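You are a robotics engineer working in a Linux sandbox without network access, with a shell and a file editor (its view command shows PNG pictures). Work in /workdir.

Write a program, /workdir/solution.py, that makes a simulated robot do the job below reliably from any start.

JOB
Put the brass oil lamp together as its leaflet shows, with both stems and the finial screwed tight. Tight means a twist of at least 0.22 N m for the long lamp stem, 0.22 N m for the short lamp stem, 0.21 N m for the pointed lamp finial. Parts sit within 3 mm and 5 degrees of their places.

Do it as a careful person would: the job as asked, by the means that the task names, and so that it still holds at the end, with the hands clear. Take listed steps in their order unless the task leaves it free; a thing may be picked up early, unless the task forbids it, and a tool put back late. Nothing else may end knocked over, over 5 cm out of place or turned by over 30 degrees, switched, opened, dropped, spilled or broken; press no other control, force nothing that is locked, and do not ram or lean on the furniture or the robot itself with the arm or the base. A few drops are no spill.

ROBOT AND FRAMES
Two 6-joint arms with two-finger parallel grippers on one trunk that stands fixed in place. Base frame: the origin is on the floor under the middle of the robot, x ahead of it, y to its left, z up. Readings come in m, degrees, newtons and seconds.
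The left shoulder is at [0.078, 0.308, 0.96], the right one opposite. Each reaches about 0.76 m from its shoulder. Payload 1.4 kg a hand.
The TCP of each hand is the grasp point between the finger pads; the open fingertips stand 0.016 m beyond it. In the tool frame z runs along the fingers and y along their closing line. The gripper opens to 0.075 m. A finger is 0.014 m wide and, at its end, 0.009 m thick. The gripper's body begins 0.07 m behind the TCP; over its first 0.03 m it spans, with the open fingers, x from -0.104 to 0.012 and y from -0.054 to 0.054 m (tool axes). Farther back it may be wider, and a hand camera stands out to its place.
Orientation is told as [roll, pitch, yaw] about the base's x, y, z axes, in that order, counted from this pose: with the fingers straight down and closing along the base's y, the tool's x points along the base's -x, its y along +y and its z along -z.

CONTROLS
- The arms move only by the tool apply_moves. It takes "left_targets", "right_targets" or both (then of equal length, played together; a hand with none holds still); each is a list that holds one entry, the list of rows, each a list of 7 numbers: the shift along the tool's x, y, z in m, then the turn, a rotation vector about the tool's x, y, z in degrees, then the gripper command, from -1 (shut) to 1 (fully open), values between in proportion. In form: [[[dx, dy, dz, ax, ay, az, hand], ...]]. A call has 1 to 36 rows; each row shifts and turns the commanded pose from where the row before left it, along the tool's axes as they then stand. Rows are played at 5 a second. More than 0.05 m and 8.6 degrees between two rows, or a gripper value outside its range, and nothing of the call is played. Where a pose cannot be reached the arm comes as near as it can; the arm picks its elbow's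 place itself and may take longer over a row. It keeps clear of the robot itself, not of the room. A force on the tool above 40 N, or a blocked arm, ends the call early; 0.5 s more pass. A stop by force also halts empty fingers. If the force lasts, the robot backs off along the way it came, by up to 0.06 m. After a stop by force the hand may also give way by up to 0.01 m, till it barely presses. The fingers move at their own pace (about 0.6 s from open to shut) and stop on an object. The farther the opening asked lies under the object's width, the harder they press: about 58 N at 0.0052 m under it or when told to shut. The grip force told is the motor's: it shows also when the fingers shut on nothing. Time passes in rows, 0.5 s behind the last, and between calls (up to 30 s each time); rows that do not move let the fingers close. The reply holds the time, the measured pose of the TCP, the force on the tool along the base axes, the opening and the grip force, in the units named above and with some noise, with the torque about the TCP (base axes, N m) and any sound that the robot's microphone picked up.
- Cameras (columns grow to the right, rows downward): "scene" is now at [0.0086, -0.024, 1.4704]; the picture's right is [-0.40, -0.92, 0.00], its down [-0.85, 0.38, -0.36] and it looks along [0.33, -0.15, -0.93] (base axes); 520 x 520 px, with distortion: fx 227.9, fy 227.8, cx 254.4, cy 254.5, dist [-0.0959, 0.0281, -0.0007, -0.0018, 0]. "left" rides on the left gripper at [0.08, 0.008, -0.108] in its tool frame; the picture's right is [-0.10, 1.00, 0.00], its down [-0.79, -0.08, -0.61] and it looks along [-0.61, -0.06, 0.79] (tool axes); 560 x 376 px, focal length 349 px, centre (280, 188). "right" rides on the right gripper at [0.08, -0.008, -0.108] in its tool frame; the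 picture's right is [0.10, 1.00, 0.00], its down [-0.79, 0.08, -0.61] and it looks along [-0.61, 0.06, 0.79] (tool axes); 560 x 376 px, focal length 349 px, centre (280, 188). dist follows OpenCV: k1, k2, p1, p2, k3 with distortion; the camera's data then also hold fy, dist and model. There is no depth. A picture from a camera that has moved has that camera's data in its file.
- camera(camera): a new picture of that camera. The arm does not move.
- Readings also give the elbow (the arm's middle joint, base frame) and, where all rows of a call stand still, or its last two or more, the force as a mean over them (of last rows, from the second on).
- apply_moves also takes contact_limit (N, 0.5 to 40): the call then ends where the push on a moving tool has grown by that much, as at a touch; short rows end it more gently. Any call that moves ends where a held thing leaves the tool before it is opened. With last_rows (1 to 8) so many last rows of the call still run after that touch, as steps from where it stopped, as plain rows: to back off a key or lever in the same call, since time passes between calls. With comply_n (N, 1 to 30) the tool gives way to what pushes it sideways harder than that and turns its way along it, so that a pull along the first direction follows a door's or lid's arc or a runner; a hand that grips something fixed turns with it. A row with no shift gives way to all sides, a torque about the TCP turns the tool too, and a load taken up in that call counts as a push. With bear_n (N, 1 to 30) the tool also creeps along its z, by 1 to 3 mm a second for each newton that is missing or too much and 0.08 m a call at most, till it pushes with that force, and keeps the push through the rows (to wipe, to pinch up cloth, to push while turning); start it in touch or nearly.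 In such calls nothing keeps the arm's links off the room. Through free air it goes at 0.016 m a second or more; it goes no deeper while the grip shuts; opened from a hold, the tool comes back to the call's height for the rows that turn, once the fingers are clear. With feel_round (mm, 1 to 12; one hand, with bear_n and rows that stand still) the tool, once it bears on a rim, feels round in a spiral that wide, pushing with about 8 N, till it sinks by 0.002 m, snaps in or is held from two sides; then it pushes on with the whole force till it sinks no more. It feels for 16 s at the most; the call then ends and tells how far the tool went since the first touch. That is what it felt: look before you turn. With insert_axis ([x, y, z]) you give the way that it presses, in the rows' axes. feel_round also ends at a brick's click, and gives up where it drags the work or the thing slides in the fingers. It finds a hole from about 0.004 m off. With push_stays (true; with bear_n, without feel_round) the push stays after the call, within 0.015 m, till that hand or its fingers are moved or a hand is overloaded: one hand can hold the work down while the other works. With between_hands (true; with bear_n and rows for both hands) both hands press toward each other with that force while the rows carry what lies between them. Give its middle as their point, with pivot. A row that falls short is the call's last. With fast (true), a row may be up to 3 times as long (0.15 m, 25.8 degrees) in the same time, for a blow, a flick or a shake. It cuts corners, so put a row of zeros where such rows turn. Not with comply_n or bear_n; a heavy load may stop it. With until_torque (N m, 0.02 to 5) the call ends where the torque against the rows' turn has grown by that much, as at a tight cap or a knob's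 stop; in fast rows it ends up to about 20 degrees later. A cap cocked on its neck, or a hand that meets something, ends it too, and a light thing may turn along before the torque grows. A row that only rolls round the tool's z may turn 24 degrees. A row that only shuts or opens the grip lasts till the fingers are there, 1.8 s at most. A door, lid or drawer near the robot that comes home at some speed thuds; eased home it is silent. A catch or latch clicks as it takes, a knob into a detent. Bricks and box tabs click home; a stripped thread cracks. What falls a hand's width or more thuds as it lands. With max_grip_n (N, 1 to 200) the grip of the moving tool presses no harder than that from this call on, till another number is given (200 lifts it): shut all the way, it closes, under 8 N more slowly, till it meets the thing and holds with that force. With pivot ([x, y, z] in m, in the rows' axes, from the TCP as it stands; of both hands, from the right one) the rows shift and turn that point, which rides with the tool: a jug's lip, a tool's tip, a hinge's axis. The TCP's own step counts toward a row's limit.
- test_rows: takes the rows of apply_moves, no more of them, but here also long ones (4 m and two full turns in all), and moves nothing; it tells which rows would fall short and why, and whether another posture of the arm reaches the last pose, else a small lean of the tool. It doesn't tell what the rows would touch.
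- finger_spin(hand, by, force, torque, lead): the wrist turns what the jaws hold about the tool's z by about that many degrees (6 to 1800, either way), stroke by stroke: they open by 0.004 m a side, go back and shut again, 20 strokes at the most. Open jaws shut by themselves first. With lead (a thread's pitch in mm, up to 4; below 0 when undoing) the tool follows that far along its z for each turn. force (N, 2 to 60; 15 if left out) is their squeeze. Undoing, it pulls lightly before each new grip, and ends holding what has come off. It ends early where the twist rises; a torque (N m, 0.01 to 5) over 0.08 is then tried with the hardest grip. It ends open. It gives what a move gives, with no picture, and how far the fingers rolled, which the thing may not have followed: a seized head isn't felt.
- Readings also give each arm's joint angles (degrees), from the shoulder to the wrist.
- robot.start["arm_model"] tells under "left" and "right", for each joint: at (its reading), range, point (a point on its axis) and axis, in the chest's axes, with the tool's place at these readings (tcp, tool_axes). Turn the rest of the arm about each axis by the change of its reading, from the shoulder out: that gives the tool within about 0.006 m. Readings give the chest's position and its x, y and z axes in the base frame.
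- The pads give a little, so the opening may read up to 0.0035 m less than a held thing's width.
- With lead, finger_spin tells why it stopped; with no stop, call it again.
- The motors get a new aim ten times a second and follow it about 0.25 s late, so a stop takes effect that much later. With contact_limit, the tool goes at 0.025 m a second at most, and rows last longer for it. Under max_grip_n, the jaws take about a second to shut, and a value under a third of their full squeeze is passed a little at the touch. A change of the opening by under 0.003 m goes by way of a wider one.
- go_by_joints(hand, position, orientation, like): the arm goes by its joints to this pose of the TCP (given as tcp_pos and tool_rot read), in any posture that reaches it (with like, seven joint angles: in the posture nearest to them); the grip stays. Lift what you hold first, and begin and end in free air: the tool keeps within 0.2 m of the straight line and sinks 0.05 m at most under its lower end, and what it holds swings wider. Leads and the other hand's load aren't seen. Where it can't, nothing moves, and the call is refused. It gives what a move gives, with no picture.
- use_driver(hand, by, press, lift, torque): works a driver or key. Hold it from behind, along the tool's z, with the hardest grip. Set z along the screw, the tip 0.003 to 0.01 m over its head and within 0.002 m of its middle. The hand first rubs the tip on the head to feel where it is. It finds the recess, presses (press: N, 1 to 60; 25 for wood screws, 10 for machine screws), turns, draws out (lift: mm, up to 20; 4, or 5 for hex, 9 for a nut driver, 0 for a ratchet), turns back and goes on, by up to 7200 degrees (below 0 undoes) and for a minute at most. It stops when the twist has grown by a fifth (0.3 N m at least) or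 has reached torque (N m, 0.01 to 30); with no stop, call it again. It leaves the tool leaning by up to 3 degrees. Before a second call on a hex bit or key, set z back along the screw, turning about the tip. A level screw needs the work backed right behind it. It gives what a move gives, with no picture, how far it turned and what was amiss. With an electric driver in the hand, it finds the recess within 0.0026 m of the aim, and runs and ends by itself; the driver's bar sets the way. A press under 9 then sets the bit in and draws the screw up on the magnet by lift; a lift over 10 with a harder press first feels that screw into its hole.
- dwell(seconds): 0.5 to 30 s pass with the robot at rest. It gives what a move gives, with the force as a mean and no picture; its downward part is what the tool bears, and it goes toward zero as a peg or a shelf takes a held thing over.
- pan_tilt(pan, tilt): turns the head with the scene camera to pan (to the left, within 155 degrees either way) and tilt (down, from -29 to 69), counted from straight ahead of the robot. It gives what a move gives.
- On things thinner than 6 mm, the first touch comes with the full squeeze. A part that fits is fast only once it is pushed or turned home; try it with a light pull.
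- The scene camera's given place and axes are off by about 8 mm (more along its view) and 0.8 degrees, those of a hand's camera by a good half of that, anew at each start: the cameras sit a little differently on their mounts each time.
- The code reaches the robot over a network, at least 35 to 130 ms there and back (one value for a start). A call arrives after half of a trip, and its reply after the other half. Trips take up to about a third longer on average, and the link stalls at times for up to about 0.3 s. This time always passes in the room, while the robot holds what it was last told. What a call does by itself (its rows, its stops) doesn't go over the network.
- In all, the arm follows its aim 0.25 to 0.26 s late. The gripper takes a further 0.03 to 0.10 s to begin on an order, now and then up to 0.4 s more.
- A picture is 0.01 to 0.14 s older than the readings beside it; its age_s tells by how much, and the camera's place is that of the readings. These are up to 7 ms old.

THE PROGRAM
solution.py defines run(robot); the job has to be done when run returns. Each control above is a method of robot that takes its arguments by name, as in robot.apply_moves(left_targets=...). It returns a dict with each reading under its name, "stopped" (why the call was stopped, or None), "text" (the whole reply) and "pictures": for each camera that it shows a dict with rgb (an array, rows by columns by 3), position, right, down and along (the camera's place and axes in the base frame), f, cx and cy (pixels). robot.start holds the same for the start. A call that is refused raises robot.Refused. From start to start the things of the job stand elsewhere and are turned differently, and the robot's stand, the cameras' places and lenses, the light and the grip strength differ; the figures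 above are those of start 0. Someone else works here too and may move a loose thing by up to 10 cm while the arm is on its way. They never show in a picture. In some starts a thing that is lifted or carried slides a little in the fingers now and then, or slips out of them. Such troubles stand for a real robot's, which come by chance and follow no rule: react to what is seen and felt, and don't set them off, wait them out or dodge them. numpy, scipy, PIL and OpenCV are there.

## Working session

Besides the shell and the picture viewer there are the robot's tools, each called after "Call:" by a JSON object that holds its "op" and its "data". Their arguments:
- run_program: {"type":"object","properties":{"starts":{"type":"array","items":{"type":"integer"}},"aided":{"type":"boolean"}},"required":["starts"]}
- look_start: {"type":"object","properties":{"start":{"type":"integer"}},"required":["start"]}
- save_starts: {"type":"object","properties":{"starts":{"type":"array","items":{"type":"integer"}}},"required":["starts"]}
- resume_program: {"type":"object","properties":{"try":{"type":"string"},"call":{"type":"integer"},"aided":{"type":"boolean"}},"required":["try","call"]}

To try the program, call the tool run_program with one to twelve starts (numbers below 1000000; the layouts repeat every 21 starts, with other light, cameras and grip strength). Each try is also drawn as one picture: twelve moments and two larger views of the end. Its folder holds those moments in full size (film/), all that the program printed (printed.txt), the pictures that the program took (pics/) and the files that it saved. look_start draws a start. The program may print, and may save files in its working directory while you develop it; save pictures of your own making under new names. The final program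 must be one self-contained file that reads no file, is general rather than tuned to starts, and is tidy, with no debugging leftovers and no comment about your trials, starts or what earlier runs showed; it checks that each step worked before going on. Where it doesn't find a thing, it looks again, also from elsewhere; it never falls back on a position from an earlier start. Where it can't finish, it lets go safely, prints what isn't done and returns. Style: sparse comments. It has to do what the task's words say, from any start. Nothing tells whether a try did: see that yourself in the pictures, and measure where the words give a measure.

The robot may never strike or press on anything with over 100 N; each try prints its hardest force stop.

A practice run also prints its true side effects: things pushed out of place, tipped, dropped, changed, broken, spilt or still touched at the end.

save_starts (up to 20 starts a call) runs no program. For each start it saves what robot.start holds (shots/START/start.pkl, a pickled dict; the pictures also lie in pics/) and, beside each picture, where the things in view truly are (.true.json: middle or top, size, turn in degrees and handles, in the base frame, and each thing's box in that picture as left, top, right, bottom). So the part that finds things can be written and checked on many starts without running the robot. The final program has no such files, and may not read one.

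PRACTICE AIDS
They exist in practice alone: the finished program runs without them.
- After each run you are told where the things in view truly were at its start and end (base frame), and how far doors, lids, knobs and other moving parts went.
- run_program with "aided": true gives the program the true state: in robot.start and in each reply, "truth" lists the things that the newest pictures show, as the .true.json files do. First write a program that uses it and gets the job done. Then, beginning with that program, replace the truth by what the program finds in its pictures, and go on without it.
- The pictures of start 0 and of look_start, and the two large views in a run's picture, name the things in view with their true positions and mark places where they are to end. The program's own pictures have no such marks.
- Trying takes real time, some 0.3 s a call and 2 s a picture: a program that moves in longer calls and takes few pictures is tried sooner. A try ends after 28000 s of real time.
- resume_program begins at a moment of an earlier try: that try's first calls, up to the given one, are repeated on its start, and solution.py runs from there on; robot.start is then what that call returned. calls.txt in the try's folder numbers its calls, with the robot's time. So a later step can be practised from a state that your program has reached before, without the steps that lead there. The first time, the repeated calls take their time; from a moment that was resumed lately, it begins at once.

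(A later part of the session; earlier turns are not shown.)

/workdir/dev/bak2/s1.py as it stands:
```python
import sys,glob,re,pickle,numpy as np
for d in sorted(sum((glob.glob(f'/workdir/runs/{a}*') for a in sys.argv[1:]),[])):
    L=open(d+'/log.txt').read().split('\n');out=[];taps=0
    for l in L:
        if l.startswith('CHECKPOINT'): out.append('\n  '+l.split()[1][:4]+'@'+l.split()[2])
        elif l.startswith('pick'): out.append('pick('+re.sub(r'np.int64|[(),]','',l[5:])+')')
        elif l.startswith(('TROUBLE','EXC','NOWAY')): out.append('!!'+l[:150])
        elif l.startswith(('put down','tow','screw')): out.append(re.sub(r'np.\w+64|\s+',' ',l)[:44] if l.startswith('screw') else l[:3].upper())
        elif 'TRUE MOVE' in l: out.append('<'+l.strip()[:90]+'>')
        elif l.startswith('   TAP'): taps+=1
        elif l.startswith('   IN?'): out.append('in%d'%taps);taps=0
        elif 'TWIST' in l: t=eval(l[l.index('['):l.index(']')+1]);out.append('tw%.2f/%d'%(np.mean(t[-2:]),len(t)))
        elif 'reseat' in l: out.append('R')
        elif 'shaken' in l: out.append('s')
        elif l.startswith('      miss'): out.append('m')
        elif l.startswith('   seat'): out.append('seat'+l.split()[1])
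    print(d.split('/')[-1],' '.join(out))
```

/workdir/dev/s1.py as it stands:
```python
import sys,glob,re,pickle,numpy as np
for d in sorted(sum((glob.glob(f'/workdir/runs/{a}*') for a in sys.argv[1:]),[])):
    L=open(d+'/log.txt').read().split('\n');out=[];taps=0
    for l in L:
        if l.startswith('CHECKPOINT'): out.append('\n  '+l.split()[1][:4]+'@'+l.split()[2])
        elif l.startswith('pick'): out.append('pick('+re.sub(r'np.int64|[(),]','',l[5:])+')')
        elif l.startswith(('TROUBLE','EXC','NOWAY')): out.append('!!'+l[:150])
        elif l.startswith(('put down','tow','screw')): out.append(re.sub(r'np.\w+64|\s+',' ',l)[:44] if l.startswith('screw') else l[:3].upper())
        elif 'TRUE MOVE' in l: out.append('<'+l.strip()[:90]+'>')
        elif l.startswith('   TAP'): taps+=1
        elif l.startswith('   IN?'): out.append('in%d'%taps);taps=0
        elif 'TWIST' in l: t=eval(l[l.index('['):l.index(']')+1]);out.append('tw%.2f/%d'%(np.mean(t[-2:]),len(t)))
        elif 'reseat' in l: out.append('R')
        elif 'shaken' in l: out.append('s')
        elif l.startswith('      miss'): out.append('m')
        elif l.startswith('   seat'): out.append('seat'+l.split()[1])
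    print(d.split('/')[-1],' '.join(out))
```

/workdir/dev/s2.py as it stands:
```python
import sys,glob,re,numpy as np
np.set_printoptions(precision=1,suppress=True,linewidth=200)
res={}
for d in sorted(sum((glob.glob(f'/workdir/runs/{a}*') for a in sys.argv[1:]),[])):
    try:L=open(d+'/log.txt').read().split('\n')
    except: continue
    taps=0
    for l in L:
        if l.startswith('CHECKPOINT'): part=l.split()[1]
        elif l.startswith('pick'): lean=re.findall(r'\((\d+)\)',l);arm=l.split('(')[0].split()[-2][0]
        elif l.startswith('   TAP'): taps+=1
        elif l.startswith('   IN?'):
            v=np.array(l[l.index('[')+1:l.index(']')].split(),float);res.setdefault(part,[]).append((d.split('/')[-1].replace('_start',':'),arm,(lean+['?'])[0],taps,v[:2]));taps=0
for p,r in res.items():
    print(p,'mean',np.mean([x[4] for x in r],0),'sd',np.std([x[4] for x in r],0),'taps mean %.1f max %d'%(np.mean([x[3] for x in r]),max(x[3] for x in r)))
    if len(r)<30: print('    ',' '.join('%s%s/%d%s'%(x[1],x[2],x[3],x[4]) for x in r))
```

Call:
{"op": "run_program", "data": {"starts": [15,8,9,12,13,16], "aided": true}}

```text
start 15: the program ran to its end; ended at 394 s after 235 calls; force stops 0; side effects: none; picture: runs/028_start15/film.png
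truly, at the start (base frame, m): lamp foot middle [0.554, -0.174, 0.773], turned 70.0 degrees; round drip dish middle [0.779, -0.136, 0.744], turned -44.0 degrees; ribbed lamp bead middle [0.372, -0.032, 0.745], turned 54.0 degrees; spouted oil dish middle [0.713, -0.29, 0.745], turned -35.0 degrees; long lamp stem middle [0.438, 0.087, 0.79], turned -92.0 degrees; short lamp stem middle [0.708, -0.033, 0.777], turned -72.0 degrees; pointed lamp finial middle [0.466, -0.053, 0.762], turned 121.0 degrees; red sweet box right inner wall middle [0.327, 0.126, 0.731], turned to 0.0 degrees (shut 90.0, open 0.0); red sweet box right front ear middle [0.206, 0.119, 0.731], turned to -0.0 degrees (shut 90.0, open 0.0); red sweet box right wall top middle [0.302, 0.151, 0.731], turned to 0.0 degrees (shut 90.0, open 0.0); red sweet box right outer wall middle [0.276, 0.176, 0.731], turned to -0.0 degrees (shut 90.0, open 0.0); red sweet box right back ear middle [0.333, 0.247, 0.731], turned to 0.0 degrees (shut 90.0, open 0.0); red sweet box front wall middle [0.123, 0.201, 0.731], turned to 0.0 degrees (shut 90.0, open 0.0); red sweet box middle [0.187, 0.265, 0.731], turned -45.0 degrees; red sweet box back wall middle [0.252, 0.33, 0.731], turned to -0.0 degrees (shut 90.0, open 0.0); red sweet box right lid wing middle [0.391, 0.319, 0.731], turned to 0.0 degrees (shut 90.0, open 0.0)
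truly, at the end (base frame, m): lamp foot middle [0.554, -0.174, 0.773], turned 70.0 degrees; round drip dish middle [0.554, -0.174, 0.79], turned -43.0 degrees; ribbed lamp bead middle [0.554, -0.174, 0.897], turned 28.0 degrees; long lamp stem middle [0.554, -0.174, 0.864], turned 43.0 degrees; short lamp stem middle [0.764, -0.171, 0.747], turned -111.0 degrees; pointed lamp finial middle [0.466, -0.053, 0.762], turned 121.0 degrees; leaflet middle [0.811, 0.096, 0.863], turned -44.0 degrees; red sweet box left lid wing middle [0.241, 0.469, 0.731], turned to 0.0 degrees (shut 90.0, open 0.0); red sweet box left back ear middle [0.169, 0.411, 0.731], turned to 0.0 degrees (shut 90.0, open 0.0); red sweet box lid middle [0.316, 0.393, 0.731], turned to -0.0 degrees (shut 90.0, open 0.0); red sweet box back wall middle [0.252, 0.33, 0.731], turned to -0.0 degrees (shut 90.0, open 0.0); fennel candy box middle [0.028, 0.587, 0.739], turned -40.0 degrees; red sweet box tuck flap middle [0.377, 0.454, 0.731], turned to -0.0 degrees (shut 90.0, open 0.0); red sweet box middle [0.187, 0.265, 0.731], turned -45.0 degrees; coconut fudge bar middle [-0.042, 0.516, 0.738], turned -44.0 degrees; leaflet middle [0.13, 0.773, 0.863], turned -45.0 degrees
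truly, parts that move: red sweet box right inner wall turns from 90 (shut) to 0 (open) degrees: 0 at the start, 0 to 0 on the way, 0 at the end; red sweet box right front ear turns from 90 (shut) to 0 (open) degrees: -0 at the start, -0 to -0 on the way, -0 at the end; red sweet box right wall top turns from 90 (shut) to 0 (open) degrees: 0 at the start, 0 to 0 on the way, 0 at the end; red sweet box right outer wall turns from 90 (shut) to 0 (open) degrees: -0 at the start, -0 to -0 on the way, -0 at the end; red sweet box right back ear turns from 90 (shut) to 0 (open) degrees: 0 at the start, 0 to 0 on the way, 0 at the end; red sweet box front wall turns from 90 (shut) to 0 (open) degrees: 0 at the start, 0 to 0 on the way, 0 at the end; red sweet box back wall turns from 90 (shut) to 0 (open) degrees: -0 at the start, -0 to -0 on the way, -0 at the end; red sweet box right lid wing turns from 90 (shut) to 0 (open) degrees: 0 at the start, 0 to 0 on the way, 0 at the end
trouble: short stem the fingers did not close on the short stem
trouble: short stem stopped in row 2 (right hand): the held thing left the tool; the comma
EXC Lost('the short stem is out of reach')

start 8: the program ran to its end; ended at 1139 s after 622 calls; force stops 0; side effects: none; picture: runs/028_start8/film.png
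truly, at the start (base frame, m): lamp foot middle [0.484, -0.108, 0.773], turned -64.0 degrees; round drip dish middle [0.676, -0.035, 0.744], turned -133.0 degrees; ribbed lamp bead middle [0.597, 0.086, 0.745], turned -28.0 degrees; spouted oil dish middle [0.613, -0.219, 0.745], turned 37.0 degrees; long lamp stem middle [0.298, 0.011, 0.79], turned -11.0 degrees; short lamp stem middle [0.39, 0.006, 0.777], turned 105.0 degrees; pointed lamp finial middle [0.349, 0.058, 0.762], turned 77.0 degrees; red sweet box right inner wall middle [0.291, 0.161, 0.731], turned to 0.0 degrees (shut 90.0, open 0.0); red sweet box right wall top middle [0.266, 0.186, 0.731], turned to 0.0 degrees (shut 90.0, open 0.0); red sweet box right outer wall middle [0.241, 0.211, 0.731], turned to -0.0 degrees (shut 90.0, open 0.0); red sweet box right front ear middle [0.17, 0.155, 0.731], turned to -0.0 degrees (shut 90.0, open 0.0); red sweet box right back ear middle [0.298, 0.282, 0.731], turned to 0.0 degrees (shut 90.0, open 0.0); red sweet box right lid wing middle [0.356, 0.354, 0.731], turned to 0.0 degrees (shut 90.0, open 0.0); red sweet box middle [0.152, 0.301, 0.731], turned -45.0 degrees; red sweet box back wall middle [0.217, 0.365, 0.731], turned to -0.0 degrees (shut 90.0, open 0.0); red sweet box lid middle [0.28, 0.429, 0.731], turned to -0.0 degrees (shut 90.0, open 0.0)
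truly, at the end (base frame, m): lamp foot middle [0.484, -0.108, 0.773], turned -64.0 degrees; round drip dish middle [0.484, -0.108, 0.79], turned -146.0 degrees; ribbed lamp bead middle [0.484, -0.109, 0.897], turned -118.0 degrees; spouted oil dish middle [0.488, -0.111, 0.979], turned 51.0 degrees; long lamp stem middle [0.484, -0.108, 0.864], turned 126.0 degrees; short lamp stem middle [0.484, -0.108, 0.959], turned -110.0 degrees; pointed lamp finial middle [0.484, -0.108, 1.026], turned 31.0 degrees; red sweet box left lid wing middle [0.206, 0.504, 0.731], turned to 0.0 degrees (shut 90.0, open 0.0); red sweet box lid middle [0.28, 0.429, 0.731], turned to -0.0 degrees (shut 90.0, open 0.0); red sweet box back wall middle [0.217, 0.365, 0.731], turned to -0.0 degrees (shut 90.0, open 0.0); red sweet box tuck flap middle [0.341, 0.49, 0.731], turned to -0.0 degrees (shut 90.0, open 0.0); red sweet box middle [0.152, 0.301, 0.731], turned -45.0 degrees; fennel candy box middle [-0.007, 0.622, 0.739], turned -40.0 degrees; red sweet box right lid wing middle [0.356, 0.354, 0.731], turned to 0.0 degrees (shut 90.0, open 0.0); red sweet box right back ear middle [0.298, 0.282, 0.731], turned to 0.0 degrees (shut 90.0, open 0.0); coconut fudge bar middle [-0.078, 0.552, 0.738], turned -44.0 degrees
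truly, parts that move: red sweet box right inner wall turns from 90 (shut) to 0 (open) degrees: 0 at the start, 0 to 0 on the way, 0 at the end; red sweet box right wall top turns from 90 (shut) to 0 (open) degrees: 0 at the start, 0 to 0 on the way, 0 at the end; red sweet box right outer wall turns from 90 (shut) to 0 (open) degrees: -0 at the start, -0 to -0 on the way, -0 at the end; red sweet box right front ear turns from 90 (shut) to 0 (open) degrees: -0 at the start, -0 to -0 on the way, -0 at the end; red sweet box right back ear turns from 90 (shut) to 0 (open) degrees: 0 at the start, 0 to 0 on the way, 0 at the end; red sweet box right lid wing turns from 90 (shut) to 0 (open) degrees: 0 at the start, 0 to 0 on the way, 0 at the end; red sweet box back wall turns from 90 (shut) to 0 (open) degrees: -0 at the start, -0 to -0 on the way, -0 at the end; red sweet box lid turns from 90 (shut) to 0 (open) degrees: -0 at the start, -0 to -0 on the way, -0 at the end
trouble: bead the bead has slipped
trouble: short stem the arm fell short
DONE t=1139

start 9: the program ran to its end; ended at 930 s after 499 calls; force stops 0; side effects: none; picture: runs/028_start9/film.png
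truly, at the start (base frame, m): lamp foot middle [0.464, -0.186, 0.773], turned 45.0 degrees; round drip dish middle [0.694, -0.151, 0.744], turned 80.0 degrees; ribbed lamp bead middle [0.504, -0.048, 0.745], turned -64.0 degrees; spouted oil dish middle [0.576, -0.291, 0.745], turned -60.0 degrees; long lamp stem middle [0.44, 0.113, 0.79], turned -11.0 degrees; short lamp stem middle [0.379, -0.05, 0.777], turned -163.0 degrees; pointed lamp finial middle [0.559, -0.092, 0.762], turned -28.0 degrees; red sweet box right inner wall middle [0.256, 0.126, 0.731], turned to 0.0 degrees (shut 90.0, open 0.0); red sweet box right wall top middle [0.231, 0.151, 0.731], turned to 0.0 degrees (shut 90.0, open 0.0); red sweet box right outer wall middle [0.206, 0.176, 0.731], turned to -0.0 degrees (shut 90.0, open 0.0); red sweet box right back ear middle [0.263, 0.247, 0.731], turned to 0.0 degrees (shut 90.0, open 0.0); red sweet box middle [0.117, 0.265, 0.731], turned -45.0 degrees; red sweet box right lid wing middle [0.32, 0.319, 0.731], turned to 0.0 degrees (shut 90.0, open 0.0); red sweet box back wall middle [0.181, 0.33, 0.731], turned to -0.0 degrees (shut 90.0, open 0.0); red sweet box lid middle [0.245, 0.393, 0.731], turned to -0.0 degrees (shut 90.0, open 0.0)
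truly, at the end (base frame, m): lamp foot middle [0.464, -0.186, 0.773], turned 45.0 degrees; round drip dish middle [0.464, -0.186, 0.79], turned 87.0 degrees; ribbed lamp bead middle [0.464, -0.186, 0.897], turned -78.0 degrees; spouted oil dish middle [0.46, -0.19, 0.979], turned -50.0 degrees; long lamp stem middle [0.464, -0.186, 0.864], turned 123.0 degrees; short lamp stem middle [0.464, -0.186, 0.959], turned -23.0 degrees; pointed lamp finial middle [0.464, -0.186, 1.026], turned -16.0 degrees; red sweet box left lid wing middle [0.17, 0.469, 0.731], turned to 0.0 degrees (shut 90.0, open 0.0); red sweet box lid middle [0.245, 0.393, 0.731], turned to -0.0 degrees (shut 90.0, open 0.0); red sweet box tuck flap middle [0.306, 0.454, 0.731], turned to -0.0 degrees (shut 90.0, open 0.0); red sweet box back wall middle [0.181, 0.33, 0.731], turned to -0.0 degrees (shut 90.0, open 0.0); red sweet box right lid wing middle [0.32, 0.319, 0.731], turned to 0.0 degrees (shut 90.0, open 0.0); fennel candy box middle [-0.042, 0.587, 0.739], turned -40.0 degrees; red sweet box middle [0.117, 0.265, 0.731], turned -45.0 degrees; leaflet middle [0.059, 0.773, 0.863], turned -45.0 degrees; red sweet box right back ear middle [0.263, 0.247, 0.731], turned to 0.0 degrees (shut 90.0, open 0.0)
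truly, parts that move: red sweet box right inner wall turns from 90 (shut) to 0 (open) degrees: 0 at the start, 0 to 0 on the way, 0 at the end; red sweet box right wall top turns from 90 (shut) to 0 (open) degrees: 0 at the start, 0 to 0 on the way, 0 at the end; red sweet box right outer wall turns from 90 (shut) to 0 (open) degrees: -0 at the start, -0 to -0 on the way, -0 at the end; red sweet box right back ear turns from 90 (shut) to 0 (open) degrees: 0 at the start, 0 to 0 on the way, 0 at the end; red sweet box right lid wing turns from 90 (shut) to 0 (open) degrees: 0 at the start, 0 to 0 on the way, 0 at the end; red sweet box back wall turns from 90 (shut) to 0 (open) degrees: -0 at the start, -0 to -0 on the way, -0 at the end; red sweet box lid turns from 90 (shut) to 0 (open) degrees: -0 at the start, -0 to -0 on the way, -0 at the end; red sweet box tuck flap turns from 90 (shut) to 0 (open) degrees: -0 at the start, -0 to -0 on the way, -0 at the end
DONE t=930

start 12: the program ran to its end; ended at 939 s after 522 calls; force stops 0; side effects: none; picture: runs/028_start12/film.png
truly, at the start (base frame, m): lamp foot middle [0.485, -0.175, 0.773], turned -41.0 degrees; round drip dish middle [0.692, -0.136, 0.744], turned 49.0 degrees; ribbed lamp bead middle [0.402, 0.071, 0.745], turned -141.0 degrees; spouted oil dish middle [0.588, -0.293, 0.745], turned -24.0 degrees; long lamp stem middle [0.338, 0.02, 0.79], turned 7.0 degrees; short lamp stem middle [0.357, -0.082, 0.777], turned -122.0 degrees; pointed lamp finial middle [0.539, 0.008, 0.762], turned 101.0 degrees; red sweet box right inner wall middle [0.291, 0.09, 0.731], turned to 0.0 degrees (shut 90.0, open 0.0); red sweet box right wall top middle [0.266, 0.115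, 0.731], turned to 0.0 degrees (shut 90.0, open 0.0); red sweet box right outer wall middle [0.241, 0.141, 0.731], turned to -0.0 degrees (shut 90.0, open 0.0); red sweet box right back ear middle [0.298, 0.211, 0.731], turned to 0.0 degrees (shut 90.0, open 0.0); red sweet box right front ear middle [0.17, 0.084, 0.731], turned to -0.0 degrees (shut 90.0, open 0.0); red sweet box right lid wing middle [0.356, 0.283, 0.731], turned to 0.0 degrees (shut 90.0, open 0.0); red sweet box middle [0.152, 0.23, 0.731], turned -45.0 degrees; red sweet box back wall middle [0.217, 0.295, 0.731], turned to -0.0 degrees (shut 90.0, open 0.0); red sweet box lid middle [0.28, 0.358, 0.731], turned to -0.0 degrees (shut 90.0, open 0.0)
truly, at the end (base frame, m): lamp foot middle [0.484, -0.175, 0.773], turned -42.0 degrees; round drip dish middle [0.485, -0.176, 0.79], turned 39.0 degrees; ribbed lamp bead middle [0.484, -0.175, 0.897], turned -176.0 degrees; spouted oil dish middle [0.483, -0.18, 0.979], turned -13.0 degrees; long lamp stem middle [0.484, -0.175, 0.864], turned 136.0 degrees; short lamp stem middle [0.484, -0.175, 0.959], turned 18.0 degrees; pointed lamp finial middle [0.484, -0.175, 1.026], turned 61.0 degrees; red sweet box left lid wing middle [0.206, 0.434, 0.731], turned to 0.0 degrees (shut 90.0, open 0.0); red sweet box lid middle [0.28, 0.358, 0.731], turned to -0.0 degrees (shut 90.0, open 0.0); red sweet box tuck flap middle [0.341, 0.419, 0.731], turned to -0.0 degrees (shut 90.0, open 0.0); leaflet middle [0.095, 0.738, 0.863], turned -45.0 degrees; fennel candy box middle [-0.007, 0.552, 0.739], turned -40.0 degrees; red sweet box back wall middle [0.217, 0.295, 0.731], turned to -0.0 degrees (shut 90.0, open 0.0); coconut fudge bar middle [-0.078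, 0.481, 0.738], turned -44.0 degrees; red sweet box middle [0.152, 0.23, 0.731], turned -45.0 degrees; red sweet box right lid wing middle [0.356, 0.283, 0.731], turned to 0.0 degrees (shut 90.0, open 0.0)
truly, parts that move: red sweet box right inner wall turns from 90 (shut) to 0 (open) degrees: 0 at the start, 0 to 0 on the way, 0 at the end; red sweet box right wall top turns from 90 (shut) to 0 (open) degrees: 0 at the start, 0 to 0 on the way, 0 at the end; red sweet box right outer wall turns from 90 (shut) to 0 (open) degrees: -0 at the start, -0 to -0 on the way, -0 at the end; red sweet box right back ear turns from 90 (shut) to 0 (open) degrees: 0 at the start, 0 to 0 on the way, 0 at the end; red sweet box right front ear turns from 90 (shut) to 0 (open) degrees: -0 at the start, -0 to -0 on the way, -0 at the end; red sweet box right lid wing turns from 90 (shut) to 0 (open) degrees: 0 at the start, 0 to 0 on the way, 0 at the end; red sweet box back wall turns from 90 (shut) to 0 (open) degrees: -0 at the start, -0 to -0 on the way, -0 at the end; red sweet box lid turns from 90 (shut) to 0 (open) degrees: -0 at the start, -0 to -0 on the way, -0 at the end
DONE t=939

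start 13: the program ran to its end; ended at 981 s after 543 calls; force stops 0; side effects: none; picture: runs/028_start13/film.png
truly, at the start (base frame, m): lamp foot middle [0.496, -0.141, 0.773], turned 7.0 degrees; round drip dish middle [0.714, -0.104, 0.744], turned -47.0 degrees; ribbed lamp bead middle [0.543, 0.047, 0.745], turned -147.0 degrees; spouted oil dish middle [0.63, -0.251, 0.745], turned -127.0 degrees; long lamp stem middle [0.489, 0.12, 0.79], turned -50.0 degrees; short lamp stem middle [0.371, -0.002, 0.777], turned -43.0 degrees; pointed lamp finial middle [0.581, -0.019, 0.762], turned 78.0 degrees; red sweet box right inner wall middle [0.291, 0.161, 0.731], turned to 0.0 degrees (shut 90.0, open 0.0); red sweet box right wall top middle [0.266, 0.186, 0.731], turned to 0.0 degrees (shut 90.0, open 0.0); red sweet box right outer wall middle [0.241, 0.211, 0.731], turned to -0.0 degrees (shut 90.0, open 0.0); red sweet box right front ear middle [0.17, 0.155, 0.731], turned to -0.0 degrees (shut 90.0, open 0.0); red sweet box right back ear middle [0.298, 0.282, 0.731], turned to 0.0 degrees (shut 90.0, open 0.0); red sweet box right lid wing middle [0.356, 0.354, 0.731], turned to 0.0 degrees (shut 90.0, open 0.0); red sweet box middle [0.152, 0.301, 0.731], turned -45.0 degrees; red sweet box back wall middle [0.217, 0.365, 0.731], turned to -0.0 degrees (shut 90.0, open 0.0); red sweet box lid middle [0.28, 0.429, 0.731], turned to -0.0 degrees (shut 90.0, open 0.0)
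truly, at the end (base frame, m): lamp foot middle [0.495, -0.141, 0.773], turned 6.0 degrees; round drip dish middle [0.496, -0.141, 0.79], turned -47.0 degrees; ribbed lamp bead middle [0.496, -0.141, 0.897], turned -168.0 degrees; spouted oil dish middle [0.492, -0.139, 0.979], turned -119.0 degrees; long lamp stem middle [0.495, -0.141, 0.864], turned 81.0 degrees; short lamp stem middle [0.495, -0.141, 0.959], turned 91.0 degrees; pointed lamp finial middle [0.495, -0.141, 1.026], turned 76.0 degrees; red sweet box left lid wing middle [0.206, 0.504, 0.731], turned to 0.0 degrees (shut 90.0, open 0.0); red sweet box lid middle [0.28, 0.429, 0.731], turned to -0.0 degrees (shut 90.0, open 0.0); red sweet box back wall middle [0.217, 0.365, 0.731], turned to -0.0 degrees (shut 90.0, open 0.0); red sweet box tuck flap middle [0.341, 0.49, 0.731], turned to -0.0 degrees (shut 90.0, open 0.0); red sweet box middle [0.152, 0.301, 0.731], turned -45.0 degrees; red sweet box right lid wing middle [0.356, 0.354, 0.731], turned to 0.0 degrees (shut 90.0, open 0.0); red sweet box right back ear middle [0.298, 0.282, 0.731], turned to 0.0 degrees (shut 90.0, open 0.0); fennel candy box middle [-0.007, 0.622, 0.739], turned -40.0 degrees; coconut fudge bar middle [-0.078, 0.552, 0.738], turned -44.0 degrees
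truly, parts that move: red sweet box right inner wall turns from 90 (shut) to 0 (open) degrees: 0 at the start, 0 to 0 on the way, 0 at the end; red sweet box right wall top turns from 90 (shut) to 0 (open) degrees: 0 at the start, 0 to 0 on the way, 0 at the end; red sweet box right outer wall turns from 90 (shut) to 0 (open) degrees: -0 at the start, -0 to -0 on the way, -0 at the end; red sweet box right front ear turns from 90 (shut) to 0 (open) degrees: -0 at the start, -0 to -0 on the way, -0 at the end; red sweet box right back ear turns from 90 (shut) to 0 (open) degrees: 0 at the start, 0 to 0 on the way, 0 at the end; red sweet box right lid wing turns from 90 (shut) to 0 (open) degrees: 0 at the start, 0 to 0 on the way, 0 at the end; red sweet box back wall turns from 90 (shut) to 0 (open) degrees: -0 at the start, -0 to -0 on the way, -0 at the end; red sweet box lid turns from 90 (shut) to 0 (open) degrees: -0 at the start, -0 to -0 on the way, -0 at the end
trouble: drip dish the drip dish has slipped
DONE t=981

start 16: the program ran to its end; ended at 994 s after 526 calls; force stops 0; side effects: none; picture: runs/028_start16/film.png
truly, at the start (base frame, m): lamp foot middle [0.507, -0.104, 0.773], turned -45.0 degrees; round drip dish middle [0.714, -0.149, 0.744], turned -52.0 degrees; ribbed lamp bead middle [0.36, 0.089, 0.745], turned 25.0 degrees; spouted oil dish middle [0.612, -0.265, 0.745], turned 38.0 degrees; long lamp stem middle [0.562, 0.035, 0.79], turned -39.0 degrees; short lamp stem middle [0.517, 0.146, 0.777], turned -102.0 degrees; pointed lamp finial middle [0.356, -0.056, 0.762], turned -170.0 degrees; red sweet box lid middle [0.28, 0.429, 0.731], turned to -0.0 degrees (shut 90.0, open 0.0); red sweet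 box left lid wing middle [0.206, 0.504, 0.731], turned to 0.0 degrees (shut 90.0, open 0.0); red sweet box tuck flap middle [0.341, 0.49, 0.731], turned to -0.0 degrees (shut 90.0, open 0.0); red sweet box back wall middle [0.217, 0.365, 0.731], turned to -0.0 degrees (shut 90.0, open 0.0); red sweet box right lid wing middle [0.356, 0.354, 0.731], turned to 0.0 degrees (shut 90.0, open 0.0); red sweet box right back ear middle [0.298, 0.282, 0.731], turned to 0.0 degrees (shut 90.0, open 0.0); red sweet box middle [0.152, 0.301, 0.731], turned -45.0 degrees; red sweet box right outer wall middle [0.241, 0.211, 0.731], turned to -0.0 degrees (shut 90.0, open 0.0); red sweet box right wall top middle [0.266, 0.186, 0.731], turned to 0.0 degrees (shut 90.0, open 0.0)
truly, at the end (base frame, m): lamp foot middle [0.507, -0.104, 0.773], turned -45.0 degrees; round drip dish middle [0.507, -0.104, 0.79], turned -35.0 degrees; ribbed lamp bead middle [0.507, -0.105, 0.897], turned -12.0 degrees; spouted oil dish middle [0.511, -0.107, 0.979], turned 56.0 degrees; long lamp stem middle [0.507, -0.104, 0.864], turned 116.0 degrees; short lamp stem middle [0.507, -0.104, 0.959], turned 38.0 degrees; pointed lamp finial middle [0.507, -0.104, 1.026], turned 152.0 degrees; red sweet box left lid wing middle [0.206, 0.504, 0.731], turned to 0.0 degrees (shut 90.0, open 0.0); red sweet box lid middle [0.28, 0.429, 0.731], turned to -0.0 degrees (shut 90.0, open 0.0); red sweet box back wall middle [0.217, 0.365, 0.731], turned to -0.0 degrees (shut 90.0, open 0.0); red sweet box tuck flap middle [0.341, 0.49, 0.731], turned to -0.0 degrees (shut 90.0, open 0.0); red sweet box middle [0.152, 0.301, 0.731], turned -45.0 degrees; red sweet box right lid wing middle [0.356, 0.354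, 0.731], turned to 0.0 degrees (shut 90.0, open 0.0); red sweet box right back ear middle [0.298, 0.282, 0.731], turned to 0.0 degrees (shut 90.0, open 0.0); leaflet middle [0.094, 0.809, 0.863], turned -45.0 degrees; red sweet box right outer wall middle [0.241, 0.211, 0.731], turned to -0.0 degrees (shut 90.0, open 0.0)
truly, parts that move: red sweet box lid turns from 90 (shut) to 0 (open) degrees: -0 at the start, -0 to -0 on the way, -0 at the end; red sweet box left lid wing turns from 90 (shut) to 0 (open) degrees: 0 at the start, 0 to 0 on the way, 0 at the end; red sweet box tuck flap turns from 90 (shut) to 0 (open) degrees: -0 at the start, -0 to -0 on the way, -0 at the end; red sweet box back wall turns from 90 (shut) to 0 (open) degrees: -0 at the start, -0 to -0 on the way, -0 at the end; red sweet box right lid wing turns from 90 (shut) to 0 (open) degrees: 0 at the start, 0 to 0 on the way, 0 at the end; red sweet box right back ear turns from 90 (shut) to 0 (open) degrees: 0 at the start, 0 to 0 on the way, 0 at the end; red sweet box right outer wall turns from 90 (shut) to 0 (open) degrees: -0 at the start, -0 to -0 on the way, -0 at the end; red sweet box right wall top turns from 90 (shut) to 0 (open) degrees: 0 at the start, 0 to 0 on the way, 0 at the end
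DONE t=994
```

```bash
cd /workdir/dev; python3 s1.py 028; python3 s2.py 028; grep -n -A70 'CHECKPOINT short' ../runs/028_start15/log.txt | cut -c1-260
```

```text
028_start12 
  drip@19 pick(drip dish right 10 50) in1 seat-0.5 
  long@45 pick(long stem right 0 25) in1 screw right 35 81.54994125343698 -48.4500587 tw0.43/7 seat-0.5 
  bead@151 m pick(bead right 0 25) in1 seat-0.5 
  shor@177 pick(short stem right 0 25) in1 screw right 40 76.63372647275578 -43.3662735 tw0.41/7 seat-0.6 
  oil@291 pick(oil dish right 0 30) in2 seat-0.6 
  fini@320 pick(finial right 0 25) in1 screw right 50 71.62605201691493 -38.3739479 tw0.41/12 seat0.1
028_start13 
  drip@19 pick(drip dish right 5 50) R R !!TROUBLE the drip dish has slipped PUT R R pick(drip dish right 5 45) in1 seat-0.3 
  long@66 pick(long stem right 5 35) in1 screw right 35 86.05472877837407 -43.9452712 tw0.42/4 seat-0.4 
  bead@170 pick(bead right 0 30) in1 seat-0.5 
  shor@199 pick(short stem right 0 25) in1 screw right 40 81.03009810105118 -38.9699018 tw0.44/6 seat-0.6 
  oil@319 pick(oil dish right 0 30) in1 seat0.1 
  fini@346 pick(finial right -35 35) in1 screw right 50 75.92956423672541 -34.0704357 tw0.39/10 seat-0.0
028_start15 <[12] TRUE MOVE spouted oil dish [0.713, -0.29, 0.745] [0.662, -0.307, 0.745] 0> m <[14] TRUE MOVE spouted oil dish [0.655, -0.31, 0.745] [0.621, -0.322, 0.745] 0> m m 
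  drip@19 TOW <[32] TRUE MOVE round drip dish [0.78, -0.136, 0.744] [0.727, -0.204, 0.744] 0> pick(drip dish right 5 50) in1 seat-0.2 
  long@62 pick(long stem right 0 25) in1 screw right 35 74.30262598980785 -50.6973740 tw0.43/5 seat-0.3 
  bead@175 pick(bead right 0 25) in1 seat-0.7 
  shor@201 pick(short stem right -15 60) !!TROUBLE the fingers did not close on the short stem pick(short stem right -15 60) <[231] TRUE MOVE short lamp stem [0.716, -0.034, 0.777] [0.795, -0.09, 0.747] 90> !!TROUBLE stopped in row 2 (right hand): the held thing left the tool; the commanded pose is now the measured one <[232] TRUE MOVE short lamp stem [0.795, -0.09, 0.747] [0.766, -0.166, 0.747] 90> !!EXC Lost('the short stem is out of reach') [('run', 1839), ('main', 1833), ('build', 1770), ('mount', 1755), ('fetch', 1701), ('make_way', 1694)] 
  exc@235
028_start16 
  drip@19 pick(drip dish right -5 50) in2 seat0.1 
  long@47 pick(long stem right 0 35) in1 screw right 35 88.4115092865011 -41.58849071 tw0.41/5 seat-0.1 
  bead@155 pick(bead right 0 25) in1 seat-0.0 
  shor@184 pick(short stem right 0 45) in1 screw right 40 78.47344937476484 -31.5265506 tw0.41/6 seat-0.4 
  oil@295 pick(oil dish right 0 35) in1 seat-0.0 
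  fini@322 pick(finial right 0 30) in2 screw right 55 78.27333718733787 -31.7266628 tw0.41/15 seat0.1
028_start8 
  drip@19 pick(drip dish right 15 50) in1 seat0.1 
  long@48 pick(long stem right 0 25) in1 screw right 35 88.82345091820449 -41.1765490 tw0.42/4 seat-0.4 
  bead@154 pick(bead right -5 45) R R !!TROUBLE the bead has slipped PUT pick(bead right 10 20) in4 seat-0.4 
  shor@208 pick(short stem right 0 25) in6 screw right 35 83.28033635845738 -36.7196636 !!TROUBLE the arm fell short screw right 35 83.24920595179803 -36.7507940 tw0.40/7 seat-0.2 
  oil@348 pick(oil dish right 0 25) in2 seat0.4 
  fini@377 pick(finial right 0 25) in14 screw right 40 73.26390476859436 -26.7360952 tw0.40/16 seat0.1
028_start9 
  drip@19 pick(drip dish right 0 40) in1 seat-0.3 
  long@45 pick(long stem right 0 25) in1 screw right 35 81.14383791934603 -48.8561620 tw0.43/8 seat-0.4 
  bead@152 pick(bead right 0 25) in1 seat-0.3 
  shor@179 pick(short stem right 0 25) in1 screw right 35 81.1028975549003 -48.89710244 tw0.45/7 seat-0.5 
  oil@278 pick(oil dish right 0 25) in1 seat0.3 
  fini@303 pick(finial right -45 30) in1 screw right 35 66.08700546138195 -33.9129945 tw0.38/21 seat-0.4
drip mean [0.3 0.4] sd [0.6 0.3] taps mean 1.2 max 2
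     r50/1[-0.4  0.2] r45/1[0.7 0.6] r50/1[0.8 0.7] r50/2[0.9 0.8] r50/1[ 0.2 -0. ] r40/1[-0.6  0.4]
long mean [-0.5  0.1] sd [0.3 0.1] taps mean 1.0 max 1
     r25/1[-0.6  0.2] r35/1[-0.8  0.1] r25/1[-0.8  0.1] r35/1[0.1 0. ] r25/1[-0.5 -0.1] r25/1[-0.1  0.1]
bead mean [-0.5  0.1] sd [0.5 0.4] taps mean 1.5 max 4
     r25/1[-1.2  0.6] r30/1[-1.2 -0.5] r25/1[-0.3  0.1] r25/1[-0.2 -0.5] r20/4[0.3 0.3] r25/1[-0.6  0.5]
short mean [1.1 0.3] sd [0.4 0.2] taps mean 2.0 max 6
     r25/1[1.2 0.2] r25/1[0.9 0.1] r45/1[0.6 0.4] r25/6[1.8 0.6] r25/1[1.2 0.1]
oil mean [-0.7 -0. ] sd [0.5 0.3] taps mean 1.4 max 2
     r30/2[-0.8 -0.4] r30/1[-0.5 -0.5] r35/1[-1.   0.1] r25/2[-1.2  0.2] r25/1[0.1 0.4]
finial mean [1.2 0.6] sd [0.3 0.4] taps mean 3.8 max 14
     r25/1[0.7 0.4] r35/1[1.3 0.4] r30/2[1.1 0.2] r25/14[1.7 0.8] r30/1[1.  1.2]
152:CHECKPOINT short 201
153-[202] look scene [-0.   0.  -0.4] [-0. -0.  0.] lamp 0.86/25 drip 0.83/54 bead 0.76/9 shor 0.81/28 oil  0.74/12 fini 0.97/22 
154-[203] look scene [-0.  -0.1 -0.3] [ 0. -0.  0.] lamp 0.88/24 drip 0.83/54 bead 0.75/9 shor 0.82/28 oil  0.77/13 fini 0.97/22 
155-pick short stem right -15 (np.int64(60),)
156-[206] look right [ 0.5 -1.4  0.2] [-0.1  0.  -0.2] drip 0.99/43 shor 0.56/155 
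157-[208] look right [0.  0.3 0.2] [ 0. -0.  0.] shor 0.67/240 
158-[210] look right [-0.2 -0.1 -0.3] [-0.  0.  0.] shor 0.77/294 
159-[215] shut t=371 tcp [696.2 -36.8 757.7] aim- [ 8.9  2.9 16.9] [ 0.8 -2.1 -0.2] F [4.8 2.8 0.6] M [0.05, 0.13, 0.04] op 25.2 g 55.2
160-TROUBLE the fingers did not close on the short stem
161-[218] look scene [ 0. -0.  0.] [0. 0. 0.] lamp 0.97/16 fini 0.96/22 
162-[219] look scene [ 0. -0.  0.] [0. 0. 0.] lamp 0.97/16 fini 0.97/22 
163-pick short stem right -15 (np.int64(60),)
164-[222] look right [-0.2 -1.4 -0.5] [-0.2  0.2 -0.1] drip 0.92/66 shor 0.61/177 
165-[224] look right [-0.   0.3  0.2] [ 0. -0.  0.] shor 0.66/239 
166-[226] look right [-0.1  0.1 -0. ] [-0.  0.  0.] shor 0.75/284 
167-  [231] TRUE MOVE short lamp stem [0.716, -0.034, 0.777] [0.795, -0.09, 0.747] 90
168-  [231] apply_moves stopped: stopped in row 2 (right hand): the held thing left the tool; the commanded pose is now the measured one
169-TROUBLE stopped in row 2 (right hand): the held thing left the tool; the commanded pose is now the measured one
170-  [232] TRUE MOVE short lamp stem [0.795, -0.09, 0.747] [0.766, -0.166, 0.747] 90
171-[234] look scene [ 0. -0. -0.] [ 0. -0. -0.] lamp 0.91/20 drip 0.69/9 fini 0.97/22 
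172-[235] look scene [ 0. -0. -0.] [ 0. -0. -0.] lamp 0.92/20 drip 0.73/8 fini 0.97/22 
173-EXC Lost('the short stem is out of reach') [('run', 1839), ('main', 1833), ('build', 1770), ('mount', 1755), ('fetch', 1701), ('make_way', 1694)]
174-CHECKPOINT exc 235
```

View /workdir/runs/028_start15/film.png

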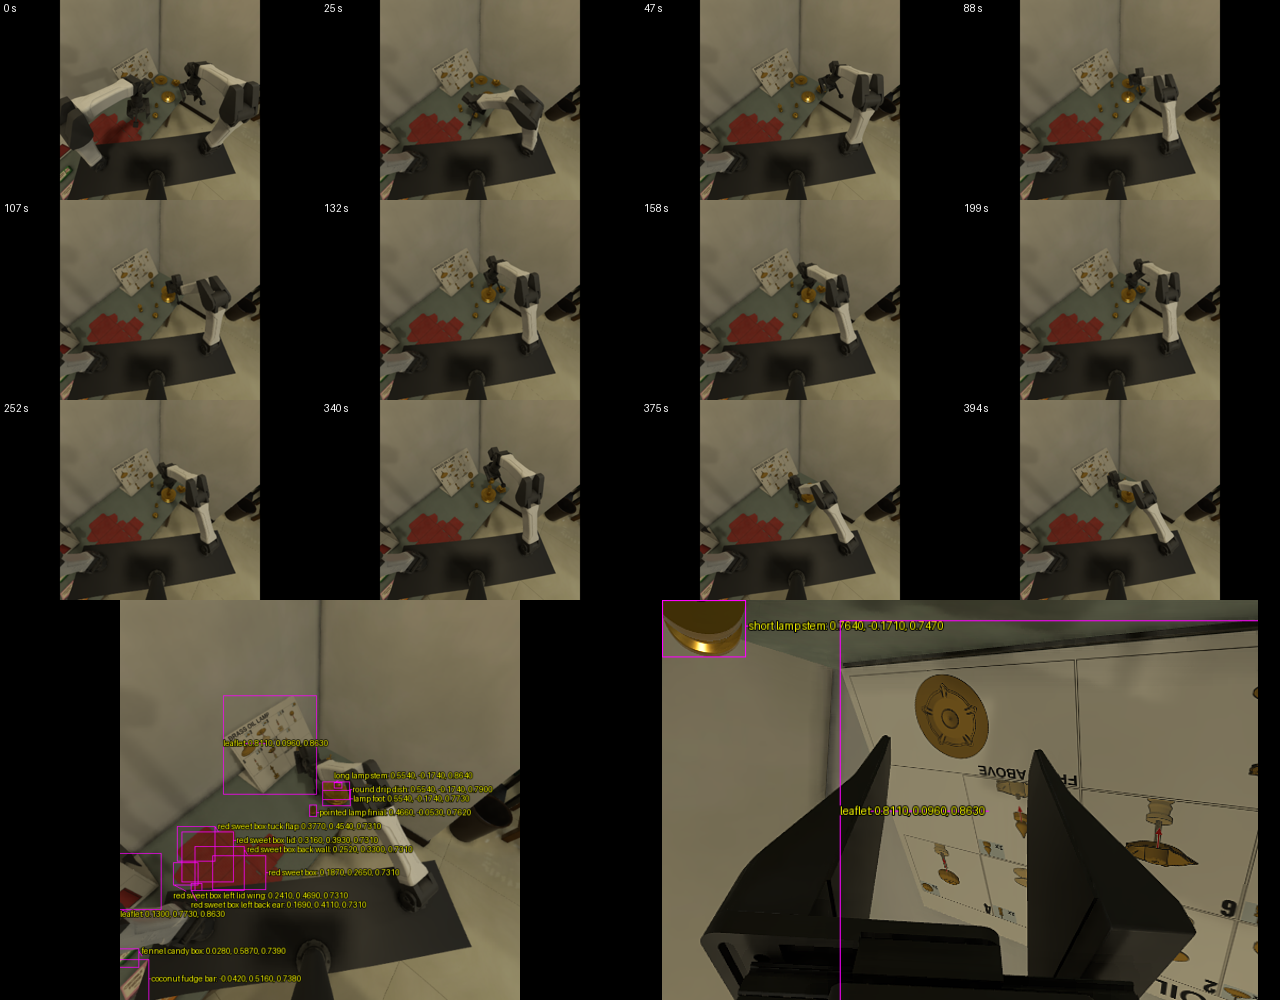

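```bash
cd /workdir/dev; cat t2.py; cat shapes.py; cat motion.py; python3 t2.py 028_start15 203 232 | cut -c1-240
```

```text
from pm import *
import numpy as np,glob
from scipy.spatial.transform import Rotation as Ro
m,J=post('026_start4','drip')
for d in sorted(glob.glob('/workdir/runs/02[2-9]*')+glob.glob('/workdir/runs/0[3-9]*')):
    if len(sys.argv)>1 and not any(a in d for a in sys.argv[1:]): continue
    try: calls=pickle.load(open(d+'/calls.pkl','rb'))
    except Exception: continue
    s=int(d.split('start')[1]);
    if s>20: continue
    st=pickle.load(open(f'/workdir/shots/{s}/start.pkl','rb'))
    for h in ('left','right'):
        ch=m.Chain(st['arm_model'][h],np.array(st['chest position']))
        rd=lambda r:(np.array(r[h+'_tcp_pos']),Ro.from_euler('xyz',r[h+'_tool_rot'],degrees=True).as_matrix()@m.TOOL_DOWN)
        p,R=rd(st)
        for n,c in enumerate(calls):
            if c[0]!='apply_moves' or h+'_targets' not in c[1]: continue
            if c[2]['stopped'] or 'out of reach' in c[2]['text']: p,R=rd(c[2]);continue
            lo=99
            for row in np.array(c[1][h+'_targets'][0]):
                p=p+R@row[:3];R=R@m.turn(np.radians(row[3:6]));lo=min(lo,np.degrees(ch.inverse(p,R)[0][2]))
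            q=np.degrees(ch.inverse(p,R)[0]);a=np.degrees(ch.inverse(*rd(c[2]))[0])
            if lo<27 or np.abs(q-a).max()>7: print(d[-11:],h[0],n+1,'min bend %.1f'%lo,'cmd',q,'meas-cmd',a-q,(rd(c[2])[0]-p)*1000,c[2][h+'_force'])
from vision import *

FOOT = Shape('lamp foot', [(65.7, 0), (65.7, 6.9), (63.3, 9.5), (57, 10), (56.5, 15), (53.8, 17.4), (39.2, 23.3),
                           (26.6, 29.5), (20.9, 35.9), (17, 41), (21.5, 41.4), (21.5, 45.5), (3.9, 45.5), (3.9, 84),
                           (2.4, 86)], seat=46, grip=46, width=43)
DRIP = Shape('drip dish', [(45.8, 0), (56.8, 3.8), (68, 9.7), (68, 11.9), (66, 11.9), (46, 3), (15.3, 3), (15.3, 26.8),
                           (13.7, 28)], seat=28, grip=23, width=30, ledge=(55, 7))
LONG = Shape('long stem', [(17.2, 0), (17.2, 12.5), (11.8, 16.3), (13.5, 34), (15.2, 38.7), (13.4, 43.3), (12, 64.2),
                           (17, 70.3), (17, 77.8), (3.9, 77.8), (3.9, 118.3), (2.6, 120)],
             seat=78, grip=73, width=34, tight=0.22, lean=35)
BEAD = Shape('bead', [(17, 0), (23.7, 5.4), (25.5, 9), (25.5, 19.8), (22.7, 23.6), (15.4, 30)],
             seat=30, grip=21, width=50)
SHORT = Shape('short stem', [(17.3, 0), (17.3, 12.4), (11.8, 16.3), (13.5, 21.7), (15.3, 25.8), (13.5, 30),
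                             (12.1, 38.2), (16.9, 44), (16.9, 51.7), (3.9, 51.7), (3.9, 92.1), (2.4, 94)],
              seat=52, grip=47, width=34, tight=0.22, lean=45)
OIL = Shape('oil dish', [(31.7, 0), (38.7, 6.7), (45.8, 14.2), (45.8, 17.1), (43, 17.1), (29, 3), (15.2, 3),
                         (15.2, 28.6), (14.4, 30)], seat=30, grip=26, width=30, spouts=55.5, ledge=(33, 7))
FINIAL = Shape('finial', [(16.2, 0), (16.2, 11.9), (8.1, 18.5), (12.9, 26), (14.7, 30.6), (13.6, 34.8), (5.3, 50.7),
                          (1, 64)], seat=64, grip=20, width=31, tight=0.21, droop=4.5)
LEAFLET_ORDER = [FOOT, DRIP, LONG, BEAD, SHORT, OIL, FINIAL]
from shapes import *

TOOL_DOWN = np.diag([-1.0, 1.0, -1.0])
TOOL_AHEAD = np.array([[0.0, 0, 1], [0, 1, 0], [-1, 0, 0]])
WRIST = np.array([-0.044, 0.0, -0.1663])
UPPER_ARM, FOREARM, WRIST_LINK, SHOULDER_OUT, FOREARM_BEND = 0.264, 0.2522, 0.074, 0.02, 76.24
FULL_OPENING, LEAST_BEND = 0.075, np.radians(16)


def attitude(yaw, lean, roll=0.0):
    """Tool axes with the fingers leaning from straight down toward the heading yaw."""
    angles = np.stack(np.broadcast_arrays(-np.asarray(roll), -np.asarray(lean), yaw), axis=-1)
    R = Rotation.from_euler('zyz', angles.reshape(-1, 3), degrees=True).as_matrix()
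    return R.reshape(*angles.shape, 3) @ TOOL_DOWN


def between(start, end, step=0.025, turn_step=7.5):
    """Poses on the straight way from one pose to another, the first left out."""
    (p0, R0), (p1, R1) = start, end
    w = rotvec(R1 @ R0.T)
    n = int(max(np.linalg.norm(p1 - p0) / step, np.degrees(np.linalg.norm(w)) / turn_step)) + 1
    s = np.arange(1, n + 1)[:, None] / n
    return p0 + s * (p1 - p0), turn(s * w) @ R0


def dot(a, b):
    return np.sum(a * b, axis=-1)


class Chain:
    """An arm's geometry. Its joints are yaw, lift, bend, flex, swing and roll, in radians."""

    MASSES = np.triu(np.ones((6, 5)), -1) * [1.2, 1.0, 0.45, 0.4, 0.7]

    def __init__(self, model, chest):
        self.base = np.array([*model['point'][0][:2], 0.0]) + chest
        side = np.sign(model['axis'][0][2])
        limits = np.array(model['range'], float)[[0, 1, 3, 4, 5, 6]].T
        limits = (limits - [0, 0, 90 - FOREARM_BEND, FOREARM_BEND - 90, 90, 0]) * [side, 1, 1, 1, -side, side]
        self.low, self.high = np.radians(np.sort(limits, axis=0))

    def inverse(self, p, R):
        """Joints for a pose, and by how much the arm is short of it."""
        wrist = p + R @ WRIST - self.base
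        yaw = np.arctan2(wrist[..., 1], wrist[..., 0])
        out = toward(np.degrees(yaw))
        side = np.cross(UP, out)
        along = R[..., 2]
        pitch = np.arctan2(-along[..., 2], dot(along, out))
        swing = np.arcsin(np.clip(dot(along, side), -1, 1))
        roll = np.arctan2(dot(R[..., 0], side), dot(R[..., 1], side))
        far = dot(wrist, out) - SHOULDER_OUT - WRIST_LINK * np.cos(pitch)
        high = wrist[..., 2] + WRIST_LINK * np.sin(pitch)
        span = np.hypot(far, high)
        bend = np.arccos(np.clip((span ** 2 - UPPER_ARM ** 2 - FOREARM ** 2) / (2 * UPPER_ARM * FOREARM), -1, 1))
        lift = np.arctan2(far, high) - np.arctan2(FOREARM * np.sin(bend), UPPER_ARM + FOREARM * np.cos(bend))
        joints = np.stack([yaw, lift, bend, pitch + np.pi / 2 - lift - bend, swing, roll], axis=-1)
        return joints, span - UPPER_ARM - FOREARM

    def forward(self, joints):
        """The tool's pose, and each joint's place and axis."""
        yaw, lift, bend, flex, swing, roll = np.moveaxis(joints, -1, 0)[..., None]
        out = toward(np.degrees(yaw[..., 0]))
        side = np.cross(UP, out)
        upper, fore, link = (np.sin(a) * out + np.cos(a) * UP for a in (lift, lift + bend, lift + bend + flex))
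        points = self.base + np.cumsum(np.stack(
            [0 * out, SHOULDER_OUT * out, UPPER_ARM * upper, FOREARM * fore, WRIST_LINK * link, 0 * out], -2), axis=-2)
        normal = np.cross(link, side)
        z = np.cos(swing) * link + np.sin(swing) * side
        y = np.cos(roll) * np.cross(normal, z) + np.sin(roll) * normal
        R = np.stack([np.cross(y, z), y, z], axis=-1)
        return points[..., 5, :] - R @ WRIST, R, points, np.stack([0 * out + UP, side, side, side, normal, z], -2)

    def loads(self, joints, payload):
        """The torque of gravity about each joint."""
        p, R, points, axes = self.forward(joints)
        centres = np.concatenate([(points[..., 1:5, :] + points[..., 2:, :]) / 2,
                                  (p + R @ [-0.03, 0, -0.09])[..., None, :]], axis=-2)
        levers = (self.MASSES @ centres + payload * p[..., None, :]
                  - (self.MASSES.sum(axis=1)[:, None] + payload) * points)
        return dot(axes, np.cross(levers, -9.81 * UP))
028_start15 r 25 min bend 26.5 cmd [ 10.8  80.   26.5  26.   10.2 -66.6] meas-cmd [-0.  -0.1 -0.5  1.1  0.2  0.3] [-1.5  0.2  0.5] [-9.7, -2.8, 2.3]
028_start15 r 27 min bend 25.5 cmd [ 10.8  81.8  25.5  25.   10.2 -66.7] meas-cmd [ 0.1  0.1 -0.8  0.9  0.   0.3] [0.5 0.9 2.6] [5.8, 0.4, 0.5]
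028_start15 r 28 min bend 25.7 cmd [ 10.7  81.5  26.4  24.7  10.3 -66.8] meas-cmd [ 0.   0.1 -0.3 -0.6  0.   0. ] [3.  1.2 3.5] [-4.5, 0.1, 2.2]
028_start15 r 29 min bend 26.2 cmd [ 10.7  81.4  26.2  25.8  10.3 -66.6] meas-cmd [ 0.1  0.1 -0.5 -1.  -0.1 -0.1] [4.9 1.5 5.3] [10.9, 1.6, 0.1]
028_start15 r 30 min bend 26.2 cmd [ 10.7  81.4  26.3  26.4  10.4 -66.4] meas-cmd [ 0.  -0.2  0.5 -2.6 -0.  -0.4] [6.7 1.4 6.8] [2.7, 0.1, -0.5]
028_start15 r 31 min bend 25.7 cmd [ 10.7  82.6  25.7  25.8  10.4 -66.4] meas-cmd [ 0.2 -0.6  0.1 -2.  -0.2 -0.3] [ 7.9  2.7 12.5] [0.2, 0.6, 5.8]
028_start15 r 45 min bend 25.5 cmd [ 6.6 79.7 25.5 27.5  5.9 -2.6] meas-cmd [ 0.  -0.6  1.2 -1.2  0.2 -0.1] [0.5 1.1 1.4] [-9.5, -1.8, 1.7]
028_start15 r 46 min bend 25.5 cmd [ 6.6 79.7 25.5 27.5  5.9 -2.6] meas-cmd [ 0.1 -0.1 -0.1 -0.2 -0.2 -0. ] [1.2 1.2 2.3] [-8.8, -1.4, 2.5]
028_start15 r 47 min bend 24.3 cmd [ 6.8 76.1 24.3 31.9  5.7 -2.4] meas-cmd [ 0.   0.8 -0.2  2.  -0.  -0.2] [ -8.5  -0.7 -12.6] [15.3, 1.1, -7.3]
028_start15 r 211 min bend 25.6 cmd [ 24.3  80.7  25.6  17.6 -13.6  10.1] meas-cmd [ 0.1 -0.2 -0.3  0.1  0.   0.2] [1.1 2.4 4.6] [-9.6, -4.6, 3.4]
028_start15 r 212 min bend 25.6 cmd [ 24.3  81.4  25.7  18.4 -13.7  10. ] meas-cmd [ 0.  -0.1 -0.5  0.2  0.1  0.1] [1.3 1.5 3.8] [-12.9, -5.2, 3.0]
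028_start15 r 213 min bend 25.7 cmd [ 24.4  81.6  25.8  18.6 -13.7  10. ] meas-cmd [ 0.   0.2 -1.1  0.5  0.2  0. ] [2.1 1.8 4.3] [-9.4, -4.2, 2.6]
028_start15 r 214 min bend 25.7 cmd [ 24.4  81.5  25.7  18.4 -13.8  10.1] meas-cmd [-0.   0.1 -0.6  0.4  0.2 -0. ] [0.8 0.8 1.7] [2.3, 0.7, -0.6]
028_start15 r 215 min bend 25.7 cmd [ 24.4  81.5  25.7  18.4 -13.8  10.1] meas-cmd [ 0.1 -0.  -0.3  0.3  0.4  0.1] [-0.2  2.   1.2] [4.8, 2.8, 0.6]
028_start15 r 216 min bend 25.7 cmd [ 24.4  81.5  25.7  18.4 -13.8  10.1] meas-cmd [ 0.1  0.1 -0.7  0.6  0.5  0.1] [0.2 2.5 1.7] [-5.4, -1.9, 0.4]
028_start15 r 225 min bend 25.5 cmd [ 24.2  80.7  25.5  17.7 -13.2   9.9] meas-cmd [ 0.  -0.7  0.5 -0.1 -0.   0.1] [0.4 0.3 4.7] [-0.3, 0.7, 1.7]
028_start15 r 227 min bend 25.5 cmd [ 24.1  81.4  25.7  18.1 -13.4   9.9] meas-cmd [ 0.1 -0.6  0.5 -0.3 -0.1  0. ] [0.6 1.  4.4] [-6.6, -2.9, 3.0]
028_start15 r 228 min bend 25.7 cmd [ 24.   81.9  25.8  18.9 -13.3  10. ] meas-cmd [-0.  -0.3 -0.  -0.2  0.1 -0.1] [1.8 0.6 4. ] [-3.0, -0.6, 0.9]
028_start15 r 229 min bend 25.8 cmd [ 24.1  81.8  25.8  19.  -13.4  10.1] meas-cmd [-0.  -0.3  0.2 -0.3  0.1 -0.1] [0.9 0.1 2.2] [-10.8, -5.5, 3.3]
028_start15 r 230 min bend 25.8 cmd [ 24.1  81.8  25.8  19.1 -13.5  10.1] meas-cmd [-0.  -0.3  0.2 -0.2  0.2 -0.2] [0.7 0.3 2.1] [4.4, 3.1, -0.1]
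028_start15 r 232 min bend 24.6 cmd [ 24.2  81.6  24.6  18.5 -13.4  10. ] meas-cmd [ 0.  -0.2  0.6 -0.3 -0.1  0. ] [-0.9 -0.5 -1.1] [-1.8, -0.2, -0.7]
```

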